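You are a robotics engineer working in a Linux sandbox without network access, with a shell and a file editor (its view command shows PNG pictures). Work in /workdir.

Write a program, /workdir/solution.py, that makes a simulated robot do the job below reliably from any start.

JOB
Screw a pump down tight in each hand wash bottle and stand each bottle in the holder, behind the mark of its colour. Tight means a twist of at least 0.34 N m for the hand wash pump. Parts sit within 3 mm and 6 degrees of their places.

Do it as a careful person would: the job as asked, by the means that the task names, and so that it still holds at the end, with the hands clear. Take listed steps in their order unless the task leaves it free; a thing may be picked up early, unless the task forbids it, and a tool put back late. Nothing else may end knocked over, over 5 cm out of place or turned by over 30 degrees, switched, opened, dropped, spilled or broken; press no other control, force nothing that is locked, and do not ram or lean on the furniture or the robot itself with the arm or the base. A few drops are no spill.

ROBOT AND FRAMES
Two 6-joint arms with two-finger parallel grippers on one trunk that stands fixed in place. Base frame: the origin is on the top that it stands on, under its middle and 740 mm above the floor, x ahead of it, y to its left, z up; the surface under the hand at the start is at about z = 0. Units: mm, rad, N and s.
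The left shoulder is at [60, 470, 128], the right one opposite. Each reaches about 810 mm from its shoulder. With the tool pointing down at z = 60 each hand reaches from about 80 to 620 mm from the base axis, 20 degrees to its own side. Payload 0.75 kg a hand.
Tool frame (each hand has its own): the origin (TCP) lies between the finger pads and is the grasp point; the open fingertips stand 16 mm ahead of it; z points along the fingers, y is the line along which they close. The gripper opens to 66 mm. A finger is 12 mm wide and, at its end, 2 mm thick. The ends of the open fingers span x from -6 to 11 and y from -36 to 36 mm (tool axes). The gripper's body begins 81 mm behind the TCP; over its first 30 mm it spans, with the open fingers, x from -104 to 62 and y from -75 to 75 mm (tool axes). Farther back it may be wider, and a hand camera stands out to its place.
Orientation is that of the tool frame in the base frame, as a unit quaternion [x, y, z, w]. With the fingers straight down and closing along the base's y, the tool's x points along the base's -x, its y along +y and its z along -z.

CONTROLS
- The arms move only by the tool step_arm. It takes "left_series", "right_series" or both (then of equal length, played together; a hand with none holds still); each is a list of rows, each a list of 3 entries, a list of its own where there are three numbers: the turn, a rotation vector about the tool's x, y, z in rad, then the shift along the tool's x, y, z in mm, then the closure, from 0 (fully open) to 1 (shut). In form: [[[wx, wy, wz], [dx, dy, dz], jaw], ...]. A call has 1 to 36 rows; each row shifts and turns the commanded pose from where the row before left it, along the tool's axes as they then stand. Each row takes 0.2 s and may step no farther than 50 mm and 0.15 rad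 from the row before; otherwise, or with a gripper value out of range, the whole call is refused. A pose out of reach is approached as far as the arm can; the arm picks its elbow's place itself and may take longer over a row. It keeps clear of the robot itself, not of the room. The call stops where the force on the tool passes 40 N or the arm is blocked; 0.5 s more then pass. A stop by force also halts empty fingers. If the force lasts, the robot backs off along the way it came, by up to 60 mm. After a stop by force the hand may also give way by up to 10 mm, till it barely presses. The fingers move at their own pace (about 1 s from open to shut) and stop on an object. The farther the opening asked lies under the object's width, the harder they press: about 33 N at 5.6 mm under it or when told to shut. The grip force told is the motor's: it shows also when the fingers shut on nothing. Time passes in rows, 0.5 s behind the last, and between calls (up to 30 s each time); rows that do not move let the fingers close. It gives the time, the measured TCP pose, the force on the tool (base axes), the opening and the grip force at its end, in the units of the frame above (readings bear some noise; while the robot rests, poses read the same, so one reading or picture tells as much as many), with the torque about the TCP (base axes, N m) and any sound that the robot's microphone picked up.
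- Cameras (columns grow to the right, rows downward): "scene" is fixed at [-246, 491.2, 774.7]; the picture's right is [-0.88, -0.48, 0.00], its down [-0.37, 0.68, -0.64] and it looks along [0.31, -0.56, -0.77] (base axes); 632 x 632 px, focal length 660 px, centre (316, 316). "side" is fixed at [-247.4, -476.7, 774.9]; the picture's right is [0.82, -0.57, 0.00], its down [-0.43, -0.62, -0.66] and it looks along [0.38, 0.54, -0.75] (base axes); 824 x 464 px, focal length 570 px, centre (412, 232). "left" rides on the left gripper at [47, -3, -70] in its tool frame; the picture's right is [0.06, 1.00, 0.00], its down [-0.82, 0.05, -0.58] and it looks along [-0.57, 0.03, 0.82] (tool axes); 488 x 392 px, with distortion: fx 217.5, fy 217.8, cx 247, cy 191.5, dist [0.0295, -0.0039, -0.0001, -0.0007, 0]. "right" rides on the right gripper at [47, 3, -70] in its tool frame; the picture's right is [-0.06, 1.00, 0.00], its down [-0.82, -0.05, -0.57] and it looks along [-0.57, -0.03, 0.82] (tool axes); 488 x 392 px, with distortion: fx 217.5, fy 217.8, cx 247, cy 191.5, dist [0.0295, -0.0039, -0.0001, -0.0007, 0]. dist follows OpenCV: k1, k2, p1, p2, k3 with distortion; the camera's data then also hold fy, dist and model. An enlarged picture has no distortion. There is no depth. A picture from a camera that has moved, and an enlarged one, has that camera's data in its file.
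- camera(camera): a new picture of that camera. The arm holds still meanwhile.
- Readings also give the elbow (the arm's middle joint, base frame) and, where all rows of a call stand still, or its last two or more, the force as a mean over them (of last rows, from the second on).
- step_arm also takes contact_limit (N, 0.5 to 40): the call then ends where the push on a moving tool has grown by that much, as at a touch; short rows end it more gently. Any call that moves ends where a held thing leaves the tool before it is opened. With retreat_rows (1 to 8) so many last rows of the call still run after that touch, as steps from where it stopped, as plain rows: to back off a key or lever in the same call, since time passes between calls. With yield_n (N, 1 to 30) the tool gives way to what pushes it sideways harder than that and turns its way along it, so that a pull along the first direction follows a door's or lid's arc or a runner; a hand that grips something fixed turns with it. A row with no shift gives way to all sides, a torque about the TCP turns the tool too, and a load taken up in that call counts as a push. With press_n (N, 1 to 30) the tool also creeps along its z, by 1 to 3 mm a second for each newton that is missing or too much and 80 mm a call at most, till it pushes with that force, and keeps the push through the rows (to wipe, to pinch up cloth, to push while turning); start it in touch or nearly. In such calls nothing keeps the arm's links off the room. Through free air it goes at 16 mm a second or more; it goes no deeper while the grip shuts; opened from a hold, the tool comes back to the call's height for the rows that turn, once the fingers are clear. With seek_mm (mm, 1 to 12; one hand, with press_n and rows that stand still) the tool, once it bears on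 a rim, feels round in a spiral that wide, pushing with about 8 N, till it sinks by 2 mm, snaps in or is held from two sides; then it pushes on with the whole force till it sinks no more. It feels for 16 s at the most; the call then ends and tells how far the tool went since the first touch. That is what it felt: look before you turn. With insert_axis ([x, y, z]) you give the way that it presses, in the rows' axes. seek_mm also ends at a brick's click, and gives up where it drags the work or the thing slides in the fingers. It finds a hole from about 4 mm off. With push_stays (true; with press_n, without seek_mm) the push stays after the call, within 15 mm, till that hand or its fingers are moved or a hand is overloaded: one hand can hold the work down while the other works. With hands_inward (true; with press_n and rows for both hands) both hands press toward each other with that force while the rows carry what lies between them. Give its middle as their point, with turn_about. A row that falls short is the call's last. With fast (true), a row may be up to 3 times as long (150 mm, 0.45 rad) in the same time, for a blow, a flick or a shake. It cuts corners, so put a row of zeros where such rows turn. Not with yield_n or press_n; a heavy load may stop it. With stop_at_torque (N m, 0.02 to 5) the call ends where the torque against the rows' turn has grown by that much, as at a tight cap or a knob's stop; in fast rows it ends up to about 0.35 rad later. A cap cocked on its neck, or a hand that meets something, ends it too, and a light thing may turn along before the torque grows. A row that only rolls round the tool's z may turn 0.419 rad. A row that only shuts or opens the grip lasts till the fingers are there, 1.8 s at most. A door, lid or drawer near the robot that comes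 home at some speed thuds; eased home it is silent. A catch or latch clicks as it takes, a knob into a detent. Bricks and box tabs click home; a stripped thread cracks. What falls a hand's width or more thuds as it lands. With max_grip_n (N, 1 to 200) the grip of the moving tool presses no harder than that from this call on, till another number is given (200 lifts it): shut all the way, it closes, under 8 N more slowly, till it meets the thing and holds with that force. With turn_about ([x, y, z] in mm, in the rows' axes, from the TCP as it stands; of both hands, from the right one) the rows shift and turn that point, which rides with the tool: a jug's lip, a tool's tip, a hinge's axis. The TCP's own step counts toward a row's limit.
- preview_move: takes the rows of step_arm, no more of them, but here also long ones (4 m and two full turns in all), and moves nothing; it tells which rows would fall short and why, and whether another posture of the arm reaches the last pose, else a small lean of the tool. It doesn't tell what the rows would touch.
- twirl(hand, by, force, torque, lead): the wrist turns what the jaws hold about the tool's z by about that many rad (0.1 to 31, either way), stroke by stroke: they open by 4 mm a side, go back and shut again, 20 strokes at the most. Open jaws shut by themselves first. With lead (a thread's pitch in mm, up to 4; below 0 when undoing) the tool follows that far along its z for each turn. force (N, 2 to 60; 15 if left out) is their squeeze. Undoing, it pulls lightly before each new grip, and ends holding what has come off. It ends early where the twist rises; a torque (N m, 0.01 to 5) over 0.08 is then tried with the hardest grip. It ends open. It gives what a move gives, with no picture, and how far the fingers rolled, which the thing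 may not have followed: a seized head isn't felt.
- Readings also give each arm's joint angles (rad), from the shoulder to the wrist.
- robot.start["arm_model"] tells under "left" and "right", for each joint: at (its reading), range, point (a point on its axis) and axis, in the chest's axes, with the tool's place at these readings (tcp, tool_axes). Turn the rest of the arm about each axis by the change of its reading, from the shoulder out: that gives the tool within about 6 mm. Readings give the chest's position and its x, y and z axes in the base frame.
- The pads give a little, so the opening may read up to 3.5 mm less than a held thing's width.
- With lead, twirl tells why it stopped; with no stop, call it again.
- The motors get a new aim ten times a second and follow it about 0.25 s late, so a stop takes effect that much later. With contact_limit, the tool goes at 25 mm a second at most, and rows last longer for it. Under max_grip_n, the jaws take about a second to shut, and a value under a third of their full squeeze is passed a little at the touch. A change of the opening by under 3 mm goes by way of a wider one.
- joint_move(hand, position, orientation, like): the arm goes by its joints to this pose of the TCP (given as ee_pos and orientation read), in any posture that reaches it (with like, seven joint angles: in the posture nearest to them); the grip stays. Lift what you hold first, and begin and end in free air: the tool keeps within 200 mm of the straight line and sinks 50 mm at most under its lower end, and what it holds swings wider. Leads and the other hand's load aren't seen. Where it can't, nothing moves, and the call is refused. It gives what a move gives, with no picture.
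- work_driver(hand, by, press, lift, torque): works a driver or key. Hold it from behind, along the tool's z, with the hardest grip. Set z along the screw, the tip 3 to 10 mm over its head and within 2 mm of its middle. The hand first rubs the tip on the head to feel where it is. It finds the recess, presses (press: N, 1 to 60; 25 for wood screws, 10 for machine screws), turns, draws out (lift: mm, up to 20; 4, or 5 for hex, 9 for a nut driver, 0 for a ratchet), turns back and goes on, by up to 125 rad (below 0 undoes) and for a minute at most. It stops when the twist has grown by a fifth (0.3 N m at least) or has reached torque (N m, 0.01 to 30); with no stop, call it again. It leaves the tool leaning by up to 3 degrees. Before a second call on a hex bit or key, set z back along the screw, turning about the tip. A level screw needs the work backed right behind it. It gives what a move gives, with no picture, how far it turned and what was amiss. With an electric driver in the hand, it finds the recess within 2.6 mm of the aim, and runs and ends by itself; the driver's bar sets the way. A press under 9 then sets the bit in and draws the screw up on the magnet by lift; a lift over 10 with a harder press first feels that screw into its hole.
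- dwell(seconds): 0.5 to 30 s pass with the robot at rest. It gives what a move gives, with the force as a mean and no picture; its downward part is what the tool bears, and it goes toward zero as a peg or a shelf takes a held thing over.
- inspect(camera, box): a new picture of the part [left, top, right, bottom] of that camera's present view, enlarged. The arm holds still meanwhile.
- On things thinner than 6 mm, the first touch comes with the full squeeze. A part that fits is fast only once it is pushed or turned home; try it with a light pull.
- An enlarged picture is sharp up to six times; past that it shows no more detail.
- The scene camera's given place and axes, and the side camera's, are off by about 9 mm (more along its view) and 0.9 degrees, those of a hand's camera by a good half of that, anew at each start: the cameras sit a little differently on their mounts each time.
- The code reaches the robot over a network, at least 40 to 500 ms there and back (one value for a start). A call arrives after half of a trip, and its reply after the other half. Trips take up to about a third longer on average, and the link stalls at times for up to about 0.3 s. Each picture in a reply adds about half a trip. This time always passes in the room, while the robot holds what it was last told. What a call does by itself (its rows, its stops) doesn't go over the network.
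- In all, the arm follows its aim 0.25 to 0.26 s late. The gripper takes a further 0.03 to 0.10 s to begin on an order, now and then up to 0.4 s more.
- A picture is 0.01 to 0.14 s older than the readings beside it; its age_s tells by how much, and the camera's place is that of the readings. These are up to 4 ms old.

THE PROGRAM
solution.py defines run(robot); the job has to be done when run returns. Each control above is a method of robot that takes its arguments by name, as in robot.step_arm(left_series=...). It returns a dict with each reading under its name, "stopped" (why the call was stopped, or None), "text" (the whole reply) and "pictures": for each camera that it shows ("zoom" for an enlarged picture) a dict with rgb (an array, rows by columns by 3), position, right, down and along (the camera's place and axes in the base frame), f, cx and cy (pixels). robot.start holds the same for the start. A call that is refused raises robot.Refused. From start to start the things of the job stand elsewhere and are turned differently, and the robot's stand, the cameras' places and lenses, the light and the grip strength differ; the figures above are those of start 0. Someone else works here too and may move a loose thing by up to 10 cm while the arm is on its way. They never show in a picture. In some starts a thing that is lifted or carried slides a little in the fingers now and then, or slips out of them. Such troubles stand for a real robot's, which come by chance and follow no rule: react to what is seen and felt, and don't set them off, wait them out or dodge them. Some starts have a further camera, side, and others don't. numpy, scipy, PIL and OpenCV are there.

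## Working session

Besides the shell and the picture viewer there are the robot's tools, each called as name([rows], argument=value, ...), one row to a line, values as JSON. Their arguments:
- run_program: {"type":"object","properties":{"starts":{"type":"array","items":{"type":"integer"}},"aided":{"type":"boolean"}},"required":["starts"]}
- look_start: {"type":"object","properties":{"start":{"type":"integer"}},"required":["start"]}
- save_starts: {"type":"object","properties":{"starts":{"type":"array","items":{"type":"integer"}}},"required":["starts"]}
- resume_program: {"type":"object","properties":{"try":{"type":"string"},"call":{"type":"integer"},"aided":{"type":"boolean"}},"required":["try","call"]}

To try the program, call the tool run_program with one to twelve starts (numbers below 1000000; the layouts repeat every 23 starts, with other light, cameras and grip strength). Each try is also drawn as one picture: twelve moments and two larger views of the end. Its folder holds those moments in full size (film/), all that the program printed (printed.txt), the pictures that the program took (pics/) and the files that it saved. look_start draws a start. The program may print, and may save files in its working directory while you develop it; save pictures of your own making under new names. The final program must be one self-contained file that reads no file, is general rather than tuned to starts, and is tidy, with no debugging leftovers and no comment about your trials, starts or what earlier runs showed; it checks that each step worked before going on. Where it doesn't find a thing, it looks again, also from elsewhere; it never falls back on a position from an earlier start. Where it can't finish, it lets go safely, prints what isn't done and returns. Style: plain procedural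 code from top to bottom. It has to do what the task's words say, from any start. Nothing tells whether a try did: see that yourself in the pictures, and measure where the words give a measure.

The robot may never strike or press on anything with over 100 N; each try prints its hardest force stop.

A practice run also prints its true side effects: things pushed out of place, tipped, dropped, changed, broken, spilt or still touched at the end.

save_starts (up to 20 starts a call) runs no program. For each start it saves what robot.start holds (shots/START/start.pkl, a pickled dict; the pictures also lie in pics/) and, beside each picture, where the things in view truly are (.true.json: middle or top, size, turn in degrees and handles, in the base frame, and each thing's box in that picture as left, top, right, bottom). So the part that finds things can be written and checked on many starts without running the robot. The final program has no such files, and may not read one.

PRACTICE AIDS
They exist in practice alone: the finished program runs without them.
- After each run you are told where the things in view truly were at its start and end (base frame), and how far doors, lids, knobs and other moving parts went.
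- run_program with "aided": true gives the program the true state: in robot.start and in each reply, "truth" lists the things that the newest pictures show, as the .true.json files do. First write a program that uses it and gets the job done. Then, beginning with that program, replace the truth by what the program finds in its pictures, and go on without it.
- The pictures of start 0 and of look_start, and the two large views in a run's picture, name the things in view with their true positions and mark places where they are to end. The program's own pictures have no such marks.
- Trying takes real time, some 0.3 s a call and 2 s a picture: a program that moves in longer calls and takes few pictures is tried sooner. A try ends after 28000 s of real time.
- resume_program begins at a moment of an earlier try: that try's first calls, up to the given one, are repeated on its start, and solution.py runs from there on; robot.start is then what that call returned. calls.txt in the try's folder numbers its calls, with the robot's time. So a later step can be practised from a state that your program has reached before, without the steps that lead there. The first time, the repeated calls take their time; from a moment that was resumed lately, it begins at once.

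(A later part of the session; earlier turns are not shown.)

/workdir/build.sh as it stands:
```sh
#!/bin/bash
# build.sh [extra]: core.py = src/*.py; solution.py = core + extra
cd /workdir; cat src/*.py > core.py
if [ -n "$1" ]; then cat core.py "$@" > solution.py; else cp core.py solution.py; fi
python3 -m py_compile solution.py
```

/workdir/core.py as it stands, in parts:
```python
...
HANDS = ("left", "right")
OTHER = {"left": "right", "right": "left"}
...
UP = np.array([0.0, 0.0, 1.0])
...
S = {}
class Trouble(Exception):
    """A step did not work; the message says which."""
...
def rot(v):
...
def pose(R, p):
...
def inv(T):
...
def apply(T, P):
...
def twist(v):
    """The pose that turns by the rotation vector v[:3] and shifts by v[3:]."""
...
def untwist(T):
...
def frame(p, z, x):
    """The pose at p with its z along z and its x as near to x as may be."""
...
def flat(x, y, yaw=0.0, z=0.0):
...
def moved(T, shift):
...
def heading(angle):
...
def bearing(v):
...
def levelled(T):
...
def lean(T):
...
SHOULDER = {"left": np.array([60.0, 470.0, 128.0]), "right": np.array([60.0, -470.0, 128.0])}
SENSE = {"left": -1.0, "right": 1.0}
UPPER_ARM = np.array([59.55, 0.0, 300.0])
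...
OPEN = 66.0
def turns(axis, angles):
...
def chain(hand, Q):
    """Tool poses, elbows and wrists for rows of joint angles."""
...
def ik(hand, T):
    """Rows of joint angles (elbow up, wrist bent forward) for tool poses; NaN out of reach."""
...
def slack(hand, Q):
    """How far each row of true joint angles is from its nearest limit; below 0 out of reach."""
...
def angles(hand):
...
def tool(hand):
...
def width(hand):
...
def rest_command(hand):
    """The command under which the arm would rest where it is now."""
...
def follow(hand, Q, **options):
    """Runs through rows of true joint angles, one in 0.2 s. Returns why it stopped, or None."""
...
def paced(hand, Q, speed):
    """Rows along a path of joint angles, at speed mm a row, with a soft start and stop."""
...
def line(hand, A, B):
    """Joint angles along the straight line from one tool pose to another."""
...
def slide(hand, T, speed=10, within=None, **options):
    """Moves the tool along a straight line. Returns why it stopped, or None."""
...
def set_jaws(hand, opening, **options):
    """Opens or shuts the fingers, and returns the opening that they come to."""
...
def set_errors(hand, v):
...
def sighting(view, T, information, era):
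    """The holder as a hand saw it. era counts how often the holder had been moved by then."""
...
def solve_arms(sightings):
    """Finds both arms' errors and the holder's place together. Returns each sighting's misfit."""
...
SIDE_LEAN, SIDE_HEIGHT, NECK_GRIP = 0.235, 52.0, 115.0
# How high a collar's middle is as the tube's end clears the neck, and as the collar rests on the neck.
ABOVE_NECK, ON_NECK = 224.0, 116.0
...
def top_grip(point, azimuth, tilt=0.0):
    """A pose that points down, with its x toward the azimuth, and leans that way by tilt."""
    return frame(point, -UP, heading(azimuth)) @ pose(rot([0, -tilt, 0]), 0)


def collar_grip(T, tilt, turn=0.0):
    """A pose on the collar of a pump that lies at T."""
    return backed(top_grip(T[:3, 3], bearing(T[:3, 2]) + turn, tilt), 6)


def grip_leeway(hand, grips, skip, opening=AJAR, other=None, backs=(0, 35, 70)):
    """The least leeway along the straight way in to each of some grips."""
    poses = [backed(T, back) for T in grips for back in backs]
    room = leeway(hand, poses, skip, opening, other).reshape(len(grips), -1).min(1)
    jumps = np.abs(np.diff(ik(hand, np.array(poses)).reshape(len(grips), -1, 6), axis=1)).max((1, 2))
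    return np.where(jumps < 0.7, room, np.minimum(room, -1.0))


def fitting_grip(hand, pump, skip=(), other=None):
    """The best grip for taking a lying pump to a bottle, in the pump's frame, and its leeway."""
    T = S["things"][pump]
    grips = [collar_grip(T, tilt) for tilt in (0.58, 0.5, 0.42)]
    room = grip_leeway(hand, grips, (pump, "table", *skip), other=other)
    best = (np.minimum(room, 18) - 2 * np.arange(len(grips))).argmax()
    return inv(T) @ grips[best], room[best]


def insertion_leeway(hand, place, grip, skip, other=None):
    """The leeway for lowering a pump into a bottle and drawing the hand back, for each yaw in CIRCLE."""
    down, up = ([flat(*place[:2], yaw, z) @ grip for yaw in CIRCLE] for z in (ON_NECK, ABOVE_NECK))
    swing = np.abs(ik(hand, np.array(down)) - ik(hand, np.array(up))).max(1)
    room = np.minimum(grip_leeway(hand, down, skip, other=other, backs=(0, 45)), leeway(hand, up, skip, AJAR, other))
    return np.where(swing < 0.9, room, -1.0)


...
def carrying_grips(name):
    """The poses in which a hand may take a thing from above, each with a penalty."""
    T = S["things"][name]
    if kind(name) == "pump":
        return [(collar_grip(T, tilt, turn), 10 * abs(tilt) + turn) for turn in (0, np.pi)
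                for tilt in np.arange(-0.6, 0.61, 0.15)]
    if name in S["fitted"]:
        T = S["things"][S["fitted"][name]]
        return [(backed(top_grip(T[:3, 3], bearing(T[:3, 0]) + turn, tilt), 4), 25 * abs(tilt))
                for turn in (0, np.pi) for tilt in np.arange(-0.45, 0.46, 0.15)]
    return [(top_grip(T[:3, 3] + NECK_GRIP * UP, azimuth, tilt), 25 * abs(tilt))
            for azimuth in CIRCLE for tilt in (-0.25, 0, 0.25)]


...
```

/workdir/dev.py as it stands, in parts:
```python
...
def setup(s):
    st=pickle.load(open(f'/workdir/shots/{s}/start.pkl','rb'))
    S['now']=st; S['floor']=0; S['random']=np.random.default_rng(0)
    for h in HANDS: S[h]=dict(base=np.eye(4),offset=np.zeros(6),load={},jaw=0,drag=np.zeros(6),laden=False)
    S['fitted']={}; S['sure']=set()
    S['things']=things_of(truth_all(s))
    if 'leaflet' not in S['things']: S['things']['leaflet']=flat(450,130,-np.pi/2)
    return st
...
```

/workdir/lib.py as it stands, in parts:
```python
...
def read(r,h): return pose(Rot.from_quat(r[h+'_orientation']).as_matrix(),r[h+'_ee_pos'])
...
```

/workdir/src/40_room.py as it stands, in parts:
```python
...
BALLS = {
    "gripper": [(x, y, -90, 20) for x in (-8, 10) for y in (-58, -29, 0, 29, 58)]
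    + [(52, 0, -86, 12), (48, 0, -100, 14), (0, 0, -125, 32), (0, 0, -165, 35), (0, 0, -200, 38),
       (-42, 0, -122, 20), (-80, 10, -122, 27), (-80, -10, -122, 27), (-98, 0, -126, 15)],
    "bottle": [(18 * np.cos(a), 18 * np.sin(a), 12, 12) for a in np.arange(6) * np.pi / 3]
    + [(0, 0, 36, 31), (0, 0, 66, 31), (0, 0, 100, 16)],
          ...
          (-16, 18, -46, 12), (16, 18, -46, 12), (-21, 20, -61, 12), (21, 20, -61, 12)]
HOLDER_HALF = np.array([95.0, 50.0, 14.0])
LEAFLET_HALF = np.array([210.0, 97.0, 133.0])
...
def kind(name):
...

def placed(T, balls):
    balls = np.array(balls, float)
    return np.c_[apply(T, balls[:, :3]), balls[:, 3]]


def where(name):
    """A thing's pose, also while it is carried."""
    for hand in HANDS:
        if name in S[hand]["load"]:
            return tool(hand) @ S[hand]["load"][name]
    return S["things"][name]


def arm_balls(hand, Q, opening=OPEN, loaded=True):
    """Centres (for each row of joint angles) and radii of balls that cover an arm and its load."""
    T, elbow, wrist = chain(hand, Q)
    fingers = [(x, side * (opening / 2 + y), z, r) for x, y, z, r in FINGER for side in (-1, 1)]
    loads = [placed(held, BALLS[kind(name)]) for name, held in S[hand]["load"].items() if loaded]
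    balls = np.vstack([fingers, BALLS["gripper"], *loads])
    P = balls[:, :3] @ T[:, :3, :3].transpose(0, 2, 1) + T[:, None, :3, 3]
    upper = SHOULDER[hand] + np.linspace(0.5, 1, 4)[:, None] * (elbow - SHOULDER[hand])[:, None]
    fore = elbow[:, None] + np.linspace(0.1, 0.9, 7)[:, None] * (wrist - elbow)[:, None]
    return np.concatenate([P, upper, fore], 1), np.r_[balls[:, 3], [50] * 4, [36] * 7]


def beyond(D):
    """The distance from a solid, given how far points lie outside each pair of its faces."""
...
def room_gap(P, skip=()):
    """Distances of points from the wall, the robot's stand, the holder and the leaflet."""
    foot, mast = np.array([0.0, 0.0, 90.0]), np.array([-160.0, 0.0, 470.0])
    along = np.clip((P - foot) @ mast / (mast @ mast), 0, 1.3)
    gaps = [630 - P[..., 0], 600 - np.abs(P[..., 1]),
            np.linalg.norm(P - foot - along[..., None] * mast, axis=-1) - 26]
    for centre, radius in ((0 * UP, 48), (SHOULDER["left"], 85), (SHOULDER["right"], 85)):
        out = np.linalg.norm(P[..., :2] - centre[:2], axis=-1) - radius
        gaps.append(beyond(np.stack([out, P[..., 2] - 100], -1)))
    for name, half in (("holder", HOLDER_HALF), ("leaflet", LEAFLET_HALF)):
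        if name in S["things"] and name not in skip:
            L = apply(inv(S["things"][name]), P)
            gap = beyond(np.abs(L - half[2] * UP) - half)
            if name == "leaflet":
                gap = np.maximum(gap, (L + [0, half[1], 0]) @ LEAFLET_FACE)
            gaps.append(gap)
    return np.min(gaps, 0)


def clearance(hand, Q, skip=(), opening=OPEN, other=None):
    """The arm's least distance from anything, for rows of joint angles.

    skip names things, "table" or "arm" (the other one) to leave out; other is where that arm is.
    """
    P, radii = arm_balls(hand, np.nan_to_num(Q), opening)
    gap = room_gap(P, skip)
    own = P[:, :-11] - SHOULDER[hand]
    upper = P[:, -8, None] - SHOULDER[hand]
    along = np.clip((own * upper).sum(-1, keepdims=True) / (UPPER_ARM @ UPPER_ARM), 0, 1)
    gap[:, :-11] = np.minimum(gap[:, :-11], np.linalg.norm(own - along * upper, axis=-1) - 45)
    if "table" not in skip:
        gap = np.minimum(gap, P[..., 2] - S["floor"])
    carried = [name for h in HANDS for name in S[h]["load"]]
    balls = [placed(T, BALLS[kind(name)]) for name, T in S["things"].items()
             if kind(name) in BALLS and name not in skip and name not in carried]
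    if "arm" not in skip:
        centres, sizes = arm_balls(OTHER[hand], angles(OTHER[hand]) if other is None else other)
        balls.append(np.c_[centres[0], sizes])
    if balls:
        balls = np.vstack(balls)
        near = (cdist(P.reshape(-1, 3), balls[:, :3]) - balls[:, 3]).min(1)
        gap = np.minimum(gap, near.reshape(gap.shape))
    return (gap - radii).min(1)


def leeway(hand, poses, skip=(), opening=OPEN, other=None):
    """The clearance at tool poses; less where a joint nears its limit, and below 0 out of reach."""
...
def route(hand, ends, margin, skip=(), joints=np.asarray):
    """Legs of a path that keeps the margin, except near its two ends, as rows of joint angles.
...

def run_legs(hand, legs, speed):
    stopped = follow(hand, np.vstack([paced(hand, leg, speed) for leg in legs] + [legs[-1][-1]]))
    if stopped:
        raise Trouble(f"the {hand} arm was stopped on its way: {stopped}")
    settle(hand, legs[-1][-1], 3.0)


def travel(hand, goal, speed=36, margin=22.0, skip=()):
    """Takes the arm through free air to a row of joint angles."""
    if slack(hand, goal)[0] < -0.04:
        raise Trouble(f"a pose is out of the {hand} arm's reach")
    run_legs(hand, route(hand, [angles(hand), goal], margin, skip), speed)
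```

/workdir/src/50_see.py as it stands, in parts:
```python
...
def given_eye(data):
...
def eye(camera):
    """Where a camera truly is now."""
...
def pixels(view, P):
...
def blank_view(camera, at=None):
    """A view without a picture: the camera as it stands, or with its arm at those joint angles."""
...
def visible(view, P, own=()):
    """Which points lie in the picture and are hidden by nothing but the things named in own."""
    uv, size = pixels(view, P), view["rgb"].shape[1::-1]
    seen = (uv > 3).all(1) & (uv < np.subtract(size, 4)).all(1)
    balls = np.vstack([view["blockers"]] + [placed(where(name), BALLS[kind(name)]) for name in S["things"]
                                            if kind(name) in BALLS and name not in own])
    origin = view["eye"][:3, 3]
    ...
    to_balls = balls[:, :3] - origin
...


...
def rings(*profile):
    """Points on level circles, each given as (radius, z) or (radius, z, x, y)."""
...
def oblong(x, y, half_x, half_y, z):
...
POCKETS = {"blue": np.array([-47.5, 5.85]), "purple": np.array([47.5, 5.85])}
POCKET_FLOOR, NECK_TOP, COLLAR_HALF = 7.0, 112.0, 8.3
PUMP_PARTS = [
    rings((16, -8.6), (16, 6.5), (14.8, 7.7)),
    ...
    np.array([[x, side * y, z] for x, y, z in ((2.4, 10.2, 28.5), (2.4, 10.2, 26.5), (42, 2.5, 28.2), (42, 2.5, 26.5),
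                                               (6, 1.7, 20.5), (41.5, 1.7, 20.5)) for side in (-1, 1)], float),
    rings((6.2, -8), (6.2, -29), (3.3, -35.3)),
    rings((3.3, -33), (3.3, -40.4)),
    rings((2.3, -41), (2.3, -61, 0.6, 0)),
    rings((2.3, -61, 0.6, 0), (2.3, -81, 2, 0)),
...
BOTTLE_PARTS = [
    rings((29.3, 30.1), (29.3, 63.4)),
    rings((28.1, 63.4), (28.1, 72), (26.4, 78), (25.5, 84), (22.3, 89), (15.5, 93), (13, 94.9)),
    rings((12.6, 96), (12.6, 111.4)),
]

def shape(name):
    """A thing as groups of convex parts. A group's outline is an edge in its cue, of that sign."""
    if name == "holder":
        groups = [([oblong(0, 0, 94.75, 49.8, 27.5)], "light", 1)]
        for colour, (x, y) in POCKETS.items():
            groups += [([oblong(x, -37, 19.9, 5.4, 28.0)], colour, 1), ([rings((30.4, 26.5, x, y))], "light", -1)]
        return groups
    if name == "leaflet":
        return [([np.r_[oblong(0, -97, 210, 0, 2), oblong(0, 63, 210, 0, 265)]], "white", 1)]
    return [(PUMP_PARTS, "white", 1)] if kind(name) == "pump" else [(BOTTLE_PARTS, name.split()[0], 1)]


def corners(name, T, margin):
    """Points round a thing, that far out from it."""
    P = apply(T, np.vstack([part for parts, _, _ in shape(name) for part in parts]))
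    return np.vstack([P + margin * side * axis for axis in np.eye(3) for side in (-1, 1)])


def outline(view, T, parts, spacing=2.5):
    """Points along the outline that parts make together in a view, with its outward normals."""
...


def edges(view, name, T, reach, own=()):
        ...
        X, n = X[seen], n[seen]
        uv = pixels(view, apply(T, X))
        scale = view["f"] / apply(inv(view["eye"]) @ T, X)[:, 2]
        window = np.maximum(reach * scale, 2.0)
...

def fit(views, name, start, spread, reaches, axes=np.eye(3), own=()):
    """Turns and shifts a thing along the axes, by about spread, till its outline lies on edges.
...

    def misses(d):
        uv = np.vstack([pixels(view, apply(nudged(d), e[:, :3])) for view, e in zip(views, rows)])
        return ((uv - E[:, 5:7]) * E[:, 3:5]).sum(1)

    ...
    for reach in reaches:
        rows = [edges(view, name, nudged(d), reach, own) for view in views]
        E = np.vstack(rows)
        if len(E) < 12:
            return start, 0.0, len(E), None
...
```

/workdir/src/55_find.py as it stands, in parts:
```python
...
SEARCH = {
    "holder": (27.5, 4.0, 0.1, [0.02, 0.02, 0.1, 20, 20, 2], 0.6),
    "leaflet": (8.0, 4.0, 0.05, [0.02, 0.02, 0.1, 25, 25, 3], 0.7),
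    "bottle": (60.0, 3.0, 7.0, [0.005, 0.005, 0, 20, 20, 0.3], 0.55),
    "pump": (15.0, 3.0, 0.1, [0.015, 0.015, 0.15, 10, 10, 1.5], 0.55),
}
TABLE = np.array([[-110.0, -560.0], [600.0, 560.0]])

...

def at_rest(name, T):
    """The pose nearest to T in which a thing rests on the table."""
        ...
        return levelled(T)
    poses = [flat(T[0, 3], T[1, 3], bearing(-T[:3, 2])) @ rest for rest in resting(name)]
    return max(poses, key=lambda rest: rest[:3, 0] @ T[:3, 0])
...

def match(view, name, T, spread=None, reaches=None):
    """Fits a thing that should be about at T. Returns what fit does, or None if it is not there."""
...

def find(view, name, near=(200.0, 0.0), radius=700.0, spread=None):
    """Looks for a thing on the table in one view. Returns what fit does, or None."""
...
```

View /workdir/v/a.png

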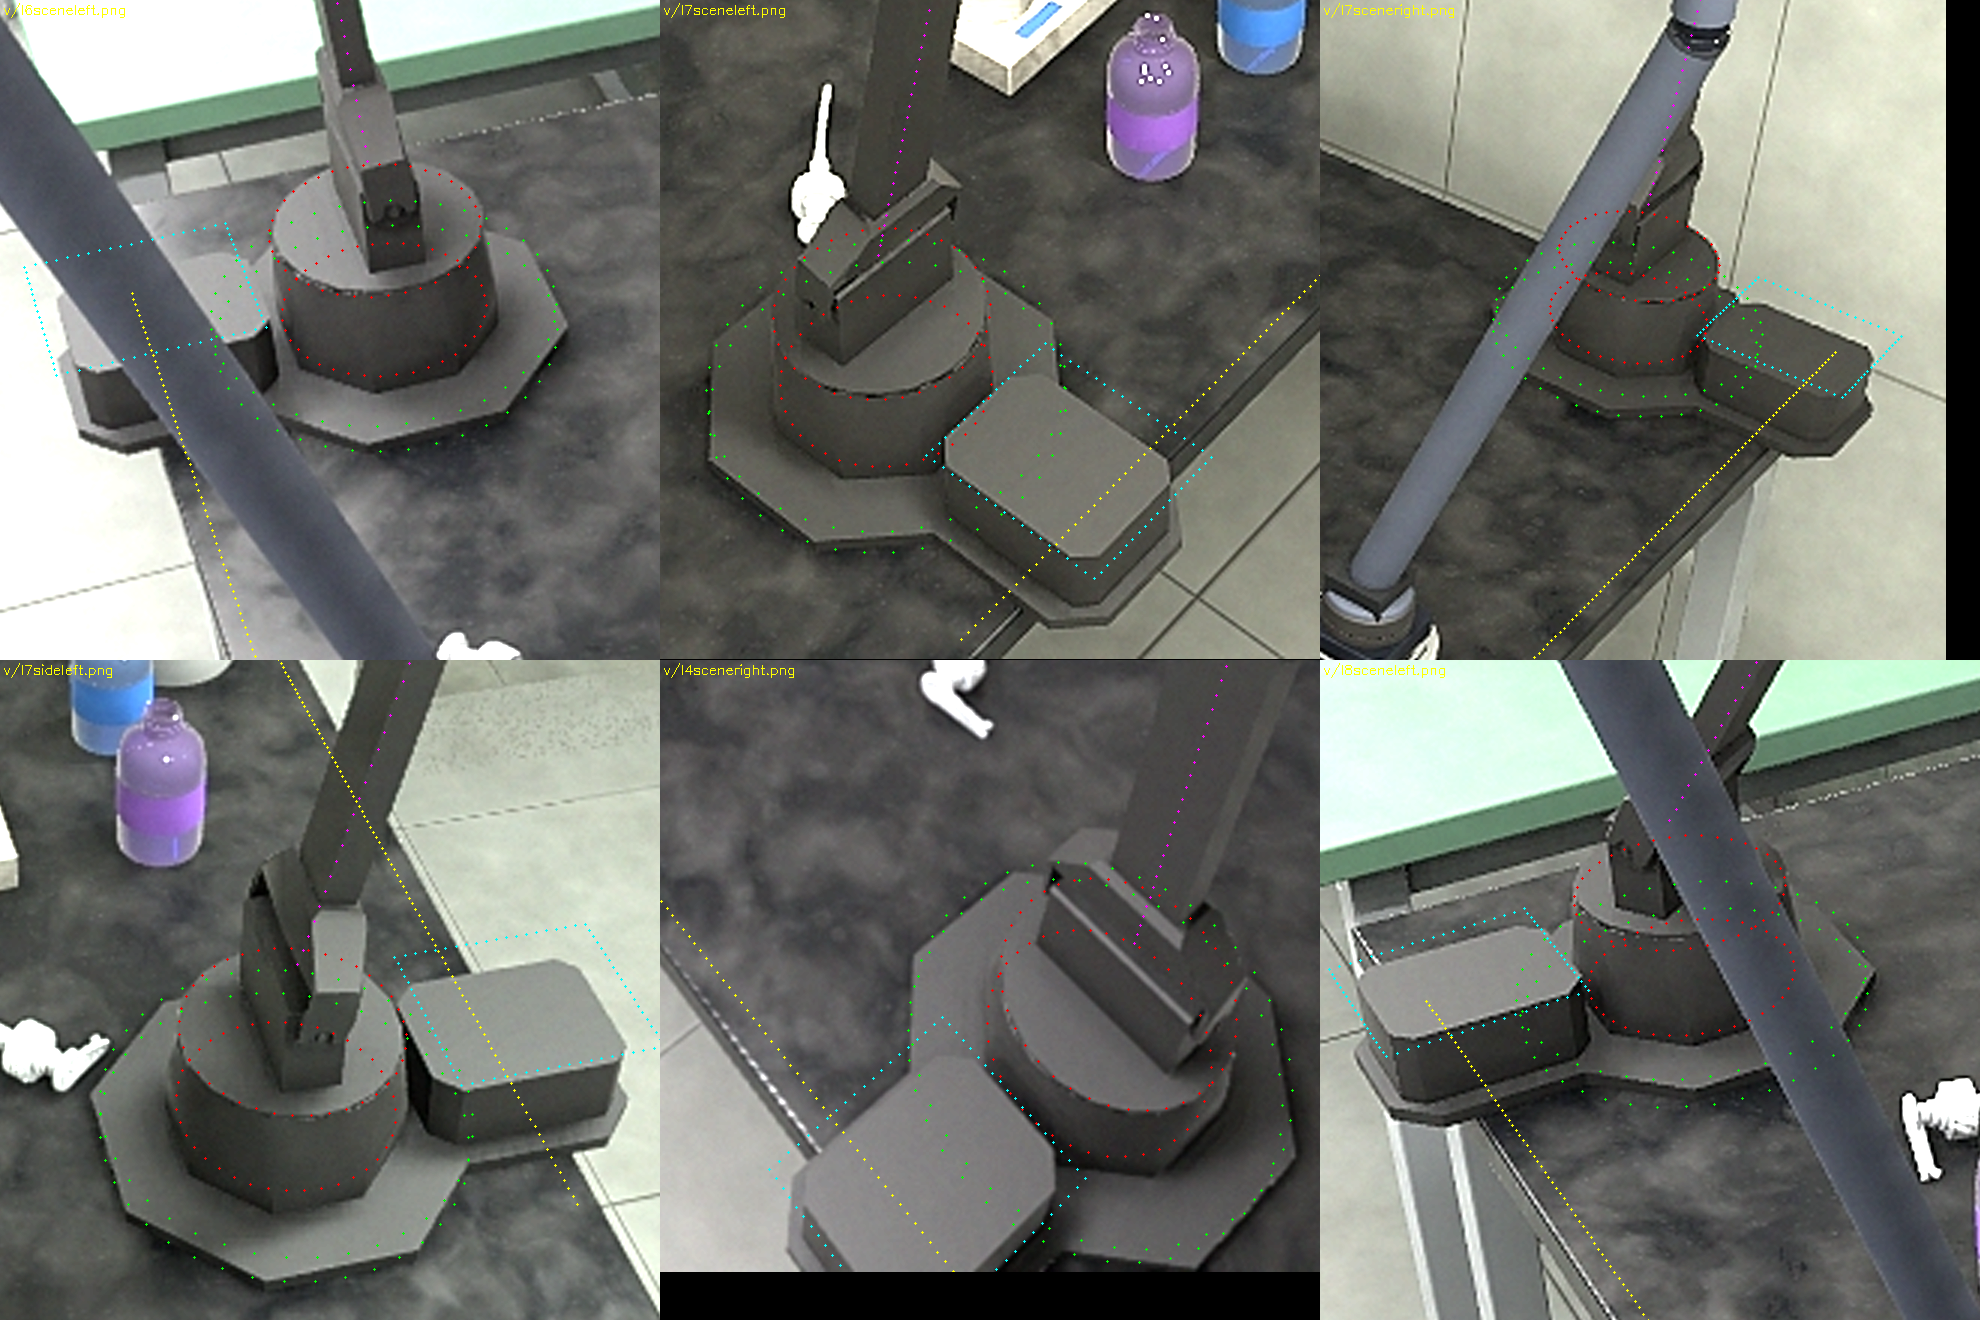

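```bash
cd /workdir; mkdir -p old; cp -r src old/src1; python3 - <<'E'
import re
def sub(path,a,b,new):
    s=open(path).read(); i=s.index(a); j=s.index(b,i) if b else len(s); open(path,'w').write(s[:i]+new+s[j:])
def rep(path,a,b):
    s=open(path).read(); assert a in s,(path,a); open(path,'w').write(s.replace(a,b))
# ---- room
p='src/40_room.py'
sub(p,'def placed(','def where(','''def placed(T, name):
    """The balls (x, y, z, radius) of a thing at T; those of a bottle include the pump that is in it."""
    balls = np.array(BALLS[kind(name)], float)
    if name in S["collar"]:
        balls = np.r_[balls, np.add(BALLS["pump"][:4], [0, 0, S["collar"][name], 0])]
    return np.c_[apply(T, balls[:, :3]), balls[:, 3]]


''')
rep(p,'placed(held, BALLS[kind(name)])','placed(held, name)')
rep(p,'placed(T, BALLS[kind(name)]) for name, T','placed(T, name) for name, T')
sub(p,'    for centre, radius in ((0','    for name, half in','''    side = np.abs(P[..., 1]) - SHOULDER["left"][1]
    from_mast, from_shoulder = np.hypot(P[..., 0], P[..., 1]), np.hypot(P[..., 0] - SHOULDER["left"][0], side)
    for out, top in ((from_mast - 48, 100), (from_shoulder - 104, 12), (from_shoulder - 63, 80),
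                     (from_shoulder - 42, 160), (np.maximum(np.abs(side) - 46, P[..., 0]), 54)):
        gaps.append(beyond(np.stack([out, P[..., 2] - top], -1)))
''')
sub(p,'    own = P[:, :-11]','    if "table" not in skip','''    q, own = np.nan_to_num(np.atleast_2d(Q)), P[:, :-ARM_BALLS] - SHOULDER[hand]
    upper = (turns(2, SENSE[hand] * q[:, 0]) @ turns(1, q[:, 1]))[:, None, :, 2]
    along = np.clip((own * upper).sum(-1, keepdims=True), 0, UPPER_ARM[2])
    gap[:, :-ARM_BALLS] = np.minimum(gap[:, :-ARM_BALLS], np.linalg.norm(own - along * upper, axis=-1) - 25)
''')
rep(p,'HOLDER_HALF =','ARM_BALLS = 11\nHOLDER_HALF =')
rep(p,'''def run_legs(hand, legs, speed):
''','''def run_legs(hand, legs, speed):
    """Runs along the legs of a route, at speed mm a row."""
''')
rep(p,'''    run_legs(hand, route(hand, [angles(hand), goal], margin, skip), speed)''','''    if np.abs(angles(hand) - goal).max() > 0.02:
        run_legs(hand, route(hand, [angles(hand), goal], margin, skip), speed)''')
# ---- see
p='src/50_see.py'
rep(p,'placed(where(name), BALLS[kind(name)])','placed(where(name), name)')
rep(p,'POCKET_FLOOR, NECK_TOP, COLLAR_HALF = 7.0, 112.0, 8.3','POCKET_FLOOR, HOLDER_TOP = 7.0, 28.0')
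sub(p,'def shape(name)','def corners(','''def shape(name):
    """A thing as groups of convex parts. A group's outline is an edge in its cue, of that sign."""
    if name == "holder":
        groups = [([oblong(0, 0, 94.75, 49.8, 27.5)], "light", 1)]
        for colour, (x, y) in POCKETS.items():
            groups += [([oblong(x, -37, 19.9, 5.4, 28.0)], colour, 1), ([rings((30.4, 26.5, x, y))], "light", -1)]
        return groups
    if name == "leaflet":
        return [([np.r_[oblong(0, -97, 210, 0, 2), oblong(0, 63, 210, 0, 265)]], "white", 1)]
    if kind(name) != "bottle":
        return [(PUMP_TOP if name == "pump top" else PUMP_TOP + PUMP_TUBE, "white", 1)]
    if name in S["collar"]:
        return [(BOTTLE_PARTS[:2], name.split()[0], 1), ([P + S["collar"][name] * UP for P in PUMP_TOP], "white", 1)]
    return [(BOTTLE_PARTS, name.split()[0], 1)]


''')
rep(p,'PUMP_PARTS = [','PUMP_TOP = [')
rep(p,'''for side in (-1, 1)], float),
    rings((6.2''','''for side in (-1, 1)], float),
]
PUMP_TUBE = [
    rings((6.2''')
sub(p,'def outline(','        uv = pixels(view, apply(T, X))\n        scale','''def rim(view, T, P, spacing):
    """Points along a convex part's outline in a view, their normals, and the half-planes round it."""
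    uv = pixels(view, apply(T, P))
    a = cv2.convexHull(uv.astype(np.float32), returnPoints=False).ravel()
    b = np.roll(a, -1)
    along = np.r_[0, np.cumsum(np.linalg.norm(P[b] - P[a], axis=1) + 1e-6)]
    count = int(np.clip(along[-1] / spacing, 6, 120))
    s = (np.arange(count) + 0.5) * along[-1] / count
    i = np.searchsorted(along, s) - 1
    d = uv[b] - uv[a]
    out = np.c_[d[:, 1], -d[:, 0]] / (np.linalg.norm(d, axis=1, keepdims=True) + 1e-9)
    points = P[a[i]] + (P[b[i]] - P[a[i]]) * ((s - along[i]) / np.diff(along)[i])[:, None]
    return points, out[i], (out, (out * uv[a]).sum(1))


def outline(view, name, T, spacing=2.5):
    """Each group's outline in a view: points, outward normals, cue and sign. Later groups lie in front."""
    groups, hulls = [], []
    for parts, cue, sign in shape(name)[::-1]:
        points, normals, own = zip(*(rim(view, T, P, spacing) for P in parts))
        owner = len(hulls) + np.repeat(np.arange(len(parts)), [len(P) for P in points])
        points, normals, hulls = np.vstack(points), np.vstack(normals), hulls + list(own)
        beside = pixels(view, apply(T, points)) + 2 * normals
        keep = np.all([(owner == k) | ((beside @ out.T - limit).max(1) > 0)
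                       for k, (out, limit) in enumerate(hulls)], 0)
        groups.append((points[keep], normals[keep], cue, sign))
    return groups


def outline_points(view, name, T, spacing=2.5):
    return apply(T, np.vstack([group[0] for group in outline(view, name, T, spacing)]))


def edges(view, name, T, reach, own=()):
    """The edges within reach (mm) of a thing's outline: model points, normals, pixels, weights, scale."""
    found = []
    for X, n, cue, sign in outline(view, name, T):
        seen = visible(view, apply(T, X), (name, *own))
        if not seen.any():
            continue
        X, n = X[seen], n[seen]
''')
sub(p,'def fit(','    def misses(d)','''def fit(view, name, start, spread, reaches, pivot=None, own=()):
    """Turns and shifts a thing in the pivot's frame, by about spread, till its outline lies on edges.

    Returns the pose, the share of the visible outline that was found, the number of points in
    view and the information matrix.
    """
    if pivot is None:
        pivot = pose(np.eye(3), start[:3, 3])

    def nudged(d):
        return pivot @ twist(d) @ inv(pivot) @ start

''')
rep(p,'''        uv = np.vstack([pixels(view, apply(nudged(d), e[:, :3])) for view, e in zip(views, rows)])
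        return ((uv - E[:, 5:7]) * E[:, 3:5]).sum(1)''','''        return ((pixels(view, apply(nudged(d), E[:, :3])) - E[:, 5:7]) * E[:, 3:5]).sum(1)''')
rep(p,'''        rows = [edges(view, name, nudged(d), reach, own) for view in views]
        E = np.vstack(rows)
''','''        E = edges(view, name, nudged(d), reach, own)
''')
# ---- find
p='src/55_find.py'
rep(p,'TABLE = np.array([[-110.0','TABLE = np.array([[-85.0')
sub(p,'def at_rest(','    poses = [flat(T[0, 3]','''def pocket(bottle):
    """The pose in which a bottle is to end: in its pocket, with the nozzle as the leaflet shows it."""
    return levelled(S["things"]["holder"]) @ flat(*POCKETS[bottle.split()[0]], 0, POCKET_FLOOR)


def at_rest(name, T):
    """The pose nearest to T in which a thing rests on the table, or a bottle in its pocket."""
    if name in S["tight"] and "holder" in S["things"] and np.linalg.norm((T - pocket(name))[:2, 3]) < 20:
        return moved(levelled(T), POCKET_FLOOR * UP)
    if kind(name) != "pump":
        return levelled(T)
''')
sub(p,'def match(','def find(','''def nozzle_found(view, bottle, T):
    """A bottle's pose, turned to where a view shows its pump's nozzle, if that is plainly elsewhere."""
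    poses = [T @ flat(0, 0, turn) for turn in np.arange(0, 2 * np.pi, 0.2)]
    scores = []
    for turned in poses:
        E = edges(view, "pump top", moved(turned, S["collar"][bottle] * UP), 2.5, [bottle])
        scores.append(E[E[:, 0] > 17, 7].sum())
    return poses[np.argmax(scores)] if max(scores) > 1.2 * scores[0] + 3 else T


def match(view, name, T, spread=None):
    """Fits a thing that should be about at T. Returns what fit does, or None if it is not there."""
    *_, usual, share = SEARCH[kind(name)]
    reaches = (7, 5, 3, 2, 1.5) if kind(name) == "pump" else (16, 11, 7, 4, 2.5, 1.5)
    spread = np.array(usual if spread is None else spread, float)
    result = fit(view, name, at_rest(name, T), spread, reaches)
    if name in S["collar"]:
        spread[2] = 0.2
        result = fit(view, name, at_rest(name, nozzle_found(view, name, result[0])), spread, reaches[2:])
    twins = [where(other) for other in S["things"] if other != name and kind(other) == kind(name) == "pump"]
    apart = all(np.linalg.norm(result[0][:3, 3] - twin[:3, 3]) > 30 for twin in twins)
    enough = result[2] > 0.45 * len(outline_points(view, name, result[0]))
    return result if result[1] > share and enough and apart else None


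''')
E
cat > src/65_look.py <<'E'
# ---------------------------------------------------------------- looking about

BOTTLES = ("blue bottle", "purple bottle")


def near_hand(point):
    return "left" if point[1] > 0 else "right"


def park(hand):
    """Takes a hand high up to its own side, its camera toward the middle of the table."""
    side = -SENSE[hand]
    travel(hand, ik(hand, frame([210, side * 380, 340], [0, -side * 0.2, -1], [0, side, 0]))[0])


def viewpoints(hand, target, distances, slopes, margin, count=500):
    """Rows of joint angles from which the hand's camera has the target above its fingers."""
    random, poses = S["random"], []
    for _ in range(count):
        slope, roll = random.uniform(*slopes), random.uniform(-np.pi, np.pi)
        back = np.cos(slope) * heading(random.uniform(-np.pi, np.pi)) + np.sin(slope) * UP
        aim = frame(target + random.uniform(*distances) * back, -back, heading(roll))
        poses.append(aim @ pose(rot([-random.uniform(0.25, 0.45), random.uniform(-0.2, 0.2), 0]), 0))
    Q = ik(hand, np.array(poses) @ inv(S[hand]["mount"]))
    Q = Q[slack(hand, Q) > 0.08]
    return Q[clearance(hand, Q) > margin] if len(Q) else Q


def share_in_view(view, name):
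    return visible(view, outline_points(view, name, S["things"][name], 8), [name]).mean()


def glance(cameras, names):
    """Notes roughly where those of the things are that are still missing."""
    for camera in cameras:
        if all(name in S["things"] for name in names):
            return
        view = picture(camera)
        for name in names:
            found = None if name in S["things"] else find(view, name)
            if found:
                S["things"][name] = found[0]


def sweep(names):
    """Looks for things, from ever new places, till each is roughly found."""
    glance(S["fixed"], names)
    for attempt in range(14):
        missing = [name for name in names if name not in S["things"]]
        if not missing:
            return
        hand = HANDS[attempt % 2]
        if attempt >= 2:
            park(OTHER[hand])
            target = np.array([S["random"].uniform(0, 400), -SENSE[hand] * S["random"].uniform(0, 400), 0])
            Q = viewpoints(hand, target, (400, 480), (1.0, 1.57), 60)
            Q = Q[chain(hand, Q)[0][:, 2, 3] > 320] if len(Q) else Q
            if len(Q):
                travel(hand, Q[np.abs(Q - angles(hand)).sum(1).argmin()])
        glance([hand], names)
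    missing = [name for name in names if name not in S["things"]]
    if missing:
        raise Trouble("not found: " + ", ".join(missing))


def refind(view, name):
    """A thing's pose in a view, where it was or within a hand's span of that; else None."""
    T = S["things"][name]
    found = match(view, name, T)
    if not found or found[1] < 0.8:
        found = max(filter(None, [found, find(view, name, T[:2, 3], 150)]), key=lambda f: f[1], default=None)
    log("   refind", view["camera"], name, found and (found[0][:3, 3] - T[:3, 3], found[1], found[2]))
    return found and found[0]


def recheck(view, names):
    """Brings the places of things up to date from a hand's view. Returns those that it found."""
    found = {name: refind(view, name) for name in names if name in S["things"] and share_in_view(view, name) > 0.55}
    found = {name: T for name, T in found.items() if T is not None}
    S["things"].update(found)
    return set(found)


def examine(name):
    """Takes a hand's camera to where it sees a thing well, and notes the thing's place."""
    tried = []
    for _ in range(6):
        sweep([name])
        T = S["things"][name]
        hand = near_hand(T[:3, 3])
        park(OTHER[hand])
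        target = corners(name, T, 0).mean(0)
        distances = (430, 560) if name == "leaflet" else (230, 330)
        Q = viewpoints(hand, target, distances, (0.5 if name == "leaflet" else 0.8, 1.3), 45)
        Q = [q for q in Q if all(np.abs(q - old).max() > 0.6 for old in tried)]
        Q = sorted(Q, key=lambda q: np.abs(q - angles(hand)).sum())[:40]
        if Q:
            tried.append(max(Q, key=lambda q: min(share_in_view(blank_view(hand, q), name), 0.95)))
            travel(hand, tried[-1])
            if recheck(picture(hand), [name]):
                return
        del S["things"][name]
    raise Trouble(f"the {name} was not found")


def survey():
    """Makes sure of the place of every thing."""
    names, sure = ["leaflet", "holder", *BOTTLES, *S["pumps"]], set()
    for hand in HANDS:
        park(hand)
    S["floor"] = 120.0
    sweep(names)
    for hand in HANDS:
        sure |= recheck(picture(hand), [name for name in names if name not in sure or
                                        near_hand(S["things"][name][:3, 3]) == hand])
    for name in names:
        if name not in sure:
            examine(name)
    for hand in HANDS:
        park(hand)
    S["floor"] = 0.0


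def align(camera):
    """Corrects a fixed camera's pose, so that it shows the things where the hands' cameras do."""
    view, points, seen = picture(camera), [], []
    for name, T in S["things"].items():
        found = find(view, name, T[:2, 3], 70)
        if found:
            X = apply(inv(found[0]), outline_points(view, name, found[0], 12))
            X = X * [0, 0, 1] if kind(name) in ("pump", "bottle") else X
            points.append(apply(T, X))
            seen.append(pixels(view, apply(found[0], X)))

    def misses(d):
        uv = pixels(dict(view, eye=view["eye"] @ twist(d)), np.vstack(points))
        return np.r_[(uv - np.vstack(seen)).ravel(), d / [0.005, 0.005, 0.005, 3, 3, 5]]

    if len(points) >= 3:
        S["fixed"][camera] = view["eye"] @ twist(least_squares(misses, np.zeros(6), loss="soft_l1").x)
        S["aligned"].append(camera)


def watch():
    """Looks, without moving, whether someone has shifted a thing, and notes its new place."""
    left = [name for name in S["things"] if not any(name in S[hand]["load"] or name == S[hand]["steadies"]
                                                    for hand in HANDS)]
    for camera in [*HANDS, *S["aligned"]]:
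        names = [name for name in left if share_in_view(blank_view(camera), name) > 0.7]
        view = picture(camera) if names else None
        for name in names:
            T = refind(view, name)
            if T is not None:
                left.remove(name)
                if np.linalg.norm(corners(name, T, 0)[:, :2].mean(0) - corners(name, where(name), 0)[:, :2].mean(0)) > 14:
                    log("MOVED", name, T[:3, 3])
                    S["things"][name] = T


def calibrate():
    """Shows the holder to both hands in many postures, and learns from that how the arms are off."""
    sightings, good, era = [], {hand: [] for hand in HANDS}, 0
    for turn in range(10):
        hand = HANDS[turn % 2]
        if min(len(seen) for seen in good.values()) >= 9:
            return
        park(OTHER[hand])
        distances, margin = ((260, 360), 60) if len(good[hand]) < 3 else ((190, 320), 35)
        Q = viewpoints(hand, S["things"]["holder"][:3, 3], distances, (0.75, 1.57), margin)[:60]
        Q = [q for q in Q if share_in_view(blank_view(hand, q), "holder") > 0.9]
        chosen = []
        while len(chosen) < min(5, len(Q)):
            chosen.append(Q[cdist(Q, good[hand] + chosen + [angles(hand)]).min(1).argmax()])
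        while chosen:
            travel(hand, chosen.pop(cdist(chosen, [angles(hand)]).argmin()), margin=margin)
            view, holder = picture(hand), S["things"]["holder"]
            loose = [0.1] * 3 + [30] * 3
            found = match(view, "holder", holder, loose)
            if not found or found[1] < 0.9:
                found = find(view, "holder", holder[:2, 3], 170, loose)
            if not found:
                continue
            if np.linalg.norm(found[0][:2, 3] - holder[:2, 3]) > (70, 40, 25, 15, 10)[min(len(good[hand]), 4)]:
                era += 1
            sightings.append(sighting(view, found[0], found[3], era))
            misfit = solve_arms(sightings)
            good = {h: [s["angles"] for s, m in zip(sightings, misfit) if s["hand"] == h and m < 3] for h in HANDS}
            log("cal", hand, era, found[1], found[0][:3, 3] - holder[:3, 3], misfit.max())
    raise Trouble("the arms could not be measured against the holder")


E
cat > src/70_plan.py <<'E'
# ---------------------------------------------------------------- choosing grips and places

# How the steadying hand leans and how high it grips; how high the TCP is on a bottle's neck.
SIDE_LEAN, SIDE_HEIGHT, NECK_GRIP = 0.235, 52.0, 115.0
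# How high a collar's middle is as the tube's end clears the neck, and as the collar rests on the neck.
ABOVE_NECK, ON_NECK = 230.0, 112.5
# The fingers' opening round a collar or a neck.
AJAR = 50.0
CIRCLE = np.arange(-12, 12) * np.pi / 12
PLACES = np.array([[x, y, 0.0] for x in range(-20, 330, 15) for y in range(-360, 361, 15)])


def backed(T, distance):
    return moved(T, -distance * T[:3, 2])


def side_grip(place, azimuth):
    ahead = np.cos(SIDE_LEAN) * heading(azimuth) - np.sin(SIDE_LEAN) * UP
    return frame(place + SIDE_HEIGHT * UP, ahead, -UP)


def top_grip(point, azimuth, tilt=0.0):
    """A pose that points down, with its x toward the azimuth, and leans that way by tilt."""
    return frame(point, -UP, heading(azimuth)) @ pose(rot([0, -tilt, 0]), 0)


def lying_grip(T, tilt, turn=0.0):
    """A pose on the collar of a pump that lies at T."""
    return backed(top_grip(T[:3, 3], bearing(T[:3, 2]) + turn, tilt), 6)


def standing_grip(bottle, T, turn, tilt=0.0):
    """A pose on the collar of the pump in a bottle at T, with the nozzle between the fingers."""
    return backed(top_grip(T[:3, 3] + S["collar"][bottle] * UP, bearing(T[:3, 0]) + turn, tilt), 7)


def grip_leeway(hand, grips, skip, opening=AJAR, other=None, backs=(0, 35, 70)):
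    """The least leeway along the straight way in to each of some grips."""
    poses = [backed(T, back) for T in grips for back in backs]
    room = leeway(hand, poses, skip, opening, other).reshape(len(grips), -1).min(1)
    jumps = np.abs(np.diff(ik(hand, np.array(poses)).reshape(len(grips), -1, 6), axis=1)).max((1, 2))
    return np.where(jumps < 0.7, room, np.minimum(room, -1.0))


def fitting_grip(hand, pump, skip=(), other=None):
    """The best grip for taking a lying pump to a bottle, in the pump's frame, and its leeway."""
    T = S["things"][pump]
    grips = [lying_grip(T, tilt) for tilt in (0.58, 0.5, 0.42)]
    room = grip_leeway(hand, grips, (pump, "table", *skip), other=other)
    best = (np.minimum(room, 18) - 2 * np.arange(len(grips))).argmax()
    return inv(T) @ grips[best], room[best]


def insertion_leeway(hand, place, grip, skip, other=None):
    """The leeway for lowering a pump into a bottle and drawing the hand back, for each yaw in CIRCLE."""
    down, up = ([flat(*place[:2], yaw, z) @ grip for yaw in CIRCLE] for z in (ON_NECK, ABOVE_NECK))
    swing = np.abs(ik(hand, np.array(down)) - ik(hand, np.array(up))).max(1)
    room = np.minimum(grip_leeway(hand, down, skip, other=other, backs=(0, 45)), leeway(hand, up, skip, AJAR, other))
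    return np.where(swing < 0.9, room, -1.0)


def screwing_room(hand, place, skip):
    """The least clearance of a hand that rolls all round on a collar at place."""
    Q = ik(hand, top_grip(place + ON_NECK * UP, 0.0)).repeat(len(CIRCLE), 0)
    Q[:, 5] = CIRCLE
    return clearance(hand, Q, skip, AJAR).min()


def spot_gaps(name, poses):
    """How far a thing would be from the table's edge and all else, at each of some poses."""
    balls, poses = placed(np.eye(4), name), np.array(poses)
    P = balls[:, :3] @ poses[:, :3, :3].transpose(0, 2, 1) + poses[:, None, :3, 3]
    others = np.vstack([placed(T, other) for other, T in S["things"].items() if kind(other) in BALLS and other != name])
    near = (cdist(P.reshape(-1, 3), others[:, :3]) - others[:, 3]).min(1).reshape(P.shape[:2])
    return (np.minimum(np.minimum(near, P[..., 0] - TABLE[0, 0]), room_gap(P)) - balls[:, 3]).min(1)


def stations(bottle, pump, top):
    """Yields (place, azimuth of the steadying hand) for work on a bottle, best first. pump may be None."""
    side, here, skip = OTHER[top], S["things"][bottle], (bottle, "table", "arm")
    places = np.r_[[here[:3, 3] * [1, 1, 0]], PLACES]
    gaps = spot_gaps(bottle, [flat(*place[:2]) for place in places])
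    near = np.flatnonzero((gaps > 14) & (np.linalg.norm((places - SHOULDER[top])[:, :2], axis=1) < 500))
    tries = [(k, bearing(places[k] - SHOULDER[side]) + turn) for k in near for turn in np.arange(-1.2, 1.21, 0.12)]
    room = leeway(side, [side_grip(places[k], azimuth) for k, azimuth in tries], skip)
    way = np.linalg.norm(places - places[0], axis=1)
    merit = [min(free, gaps[k], 22) - 0.02 * way[k] + 8 * (k == 0) + 0.08 * min(places[k, 0], 40)
             for free, (k, _) in zip(room, tries)]
    for i in [i for i in np.argsort(merit)[::-1] if room[i] > 9][:300]:
        place, azimuth = places[tries[i][0]], tries[i][1]
        hold = side_grip(place, azimuth)
        fits = grip_leeway(side, [hold], skip, OPEN)[0] > 9 and screwing_room(top, place, skip) > 12
        if fits and pump:
            S["things"][bottle] = flat(*place[:2])
            grip, free = fitting_grip(top, pump, other=ik(side, hold))
            S["things"][bottle] = here
            fits = free > 12 and insertion_leeway(top, place, grip, (bottle, pump), ik(side, hold)).max() > 12
        if fits:
            yield place, azimuth


def pump_spots(pump, hand):
    """Poses to which a lying pump may be shifted for the hand to take it well, best first."""
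    T = at_rest(pump, S["things"][pump])
    centred = moved(T, -T[:3, 3] * [1, 1, 0])
    spots = [(flat(x, y, turn) @ centred, turn) for x, y, _ in PLACES[::3] for turn in CIRCLE[::2]
             if np.hypot(x - T[0, 3], y - T[1, 3]) < 300 and near_hand([x, y]) == hand]
    gaps = spot_gaps(pump, [spot for spot, _ in spots])
    spots = [(*spots[k], gaps[k]) for k in np.flatnonzero(gaps > 15)]
    room = grip_leeway(hand, [lying_grip(spot, 0.58) for spot, _, _ in spots], (pump, "table", "arm"))
    merit = [min(gap, 60) + min(free, 45) + 0.1 * spot[0, 3] - 0.1 * np.linalg.norm((spot - T)[:3, 3])
             - 4 * abs(turn) + S["random"].uniform(0, 10) for (spot, turn, gap), free in zip(spots, room)]
    return [spots[i][0] for i in np.argsort(merit)[::-1] if room[i] > 20][:60]


def carrying_grips(name):
    """The poses in which a hand may take a thing from above, each with a penalty."""
    T = S["things"][name]
    if kind(name) == "pump":
        return [(lying_grip(T, tilt, turn), 10 * abs(tilt) + turn) for turn in (0, np.pi)
                for tilt in np.arange(-0.6, 0.61, 0.15)]
    if name in S["collar"]:
        return [(standing_grip(name, T, turn, tilt), 25 * abs(tilt)) for turn in (0, np.pi)
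                for tilt in np.arange(-0.45, 0.46, 0.15)]
    return [(top_grip(T[:3, 3] + NECK_GRIP * UP, azimuth, tilt), 40 * abs(tilt))
            for azimuth in CIRCLE for tilt in (-0.2, 0, 0.2)]


def level_route(hand, grip, start, goal, height):
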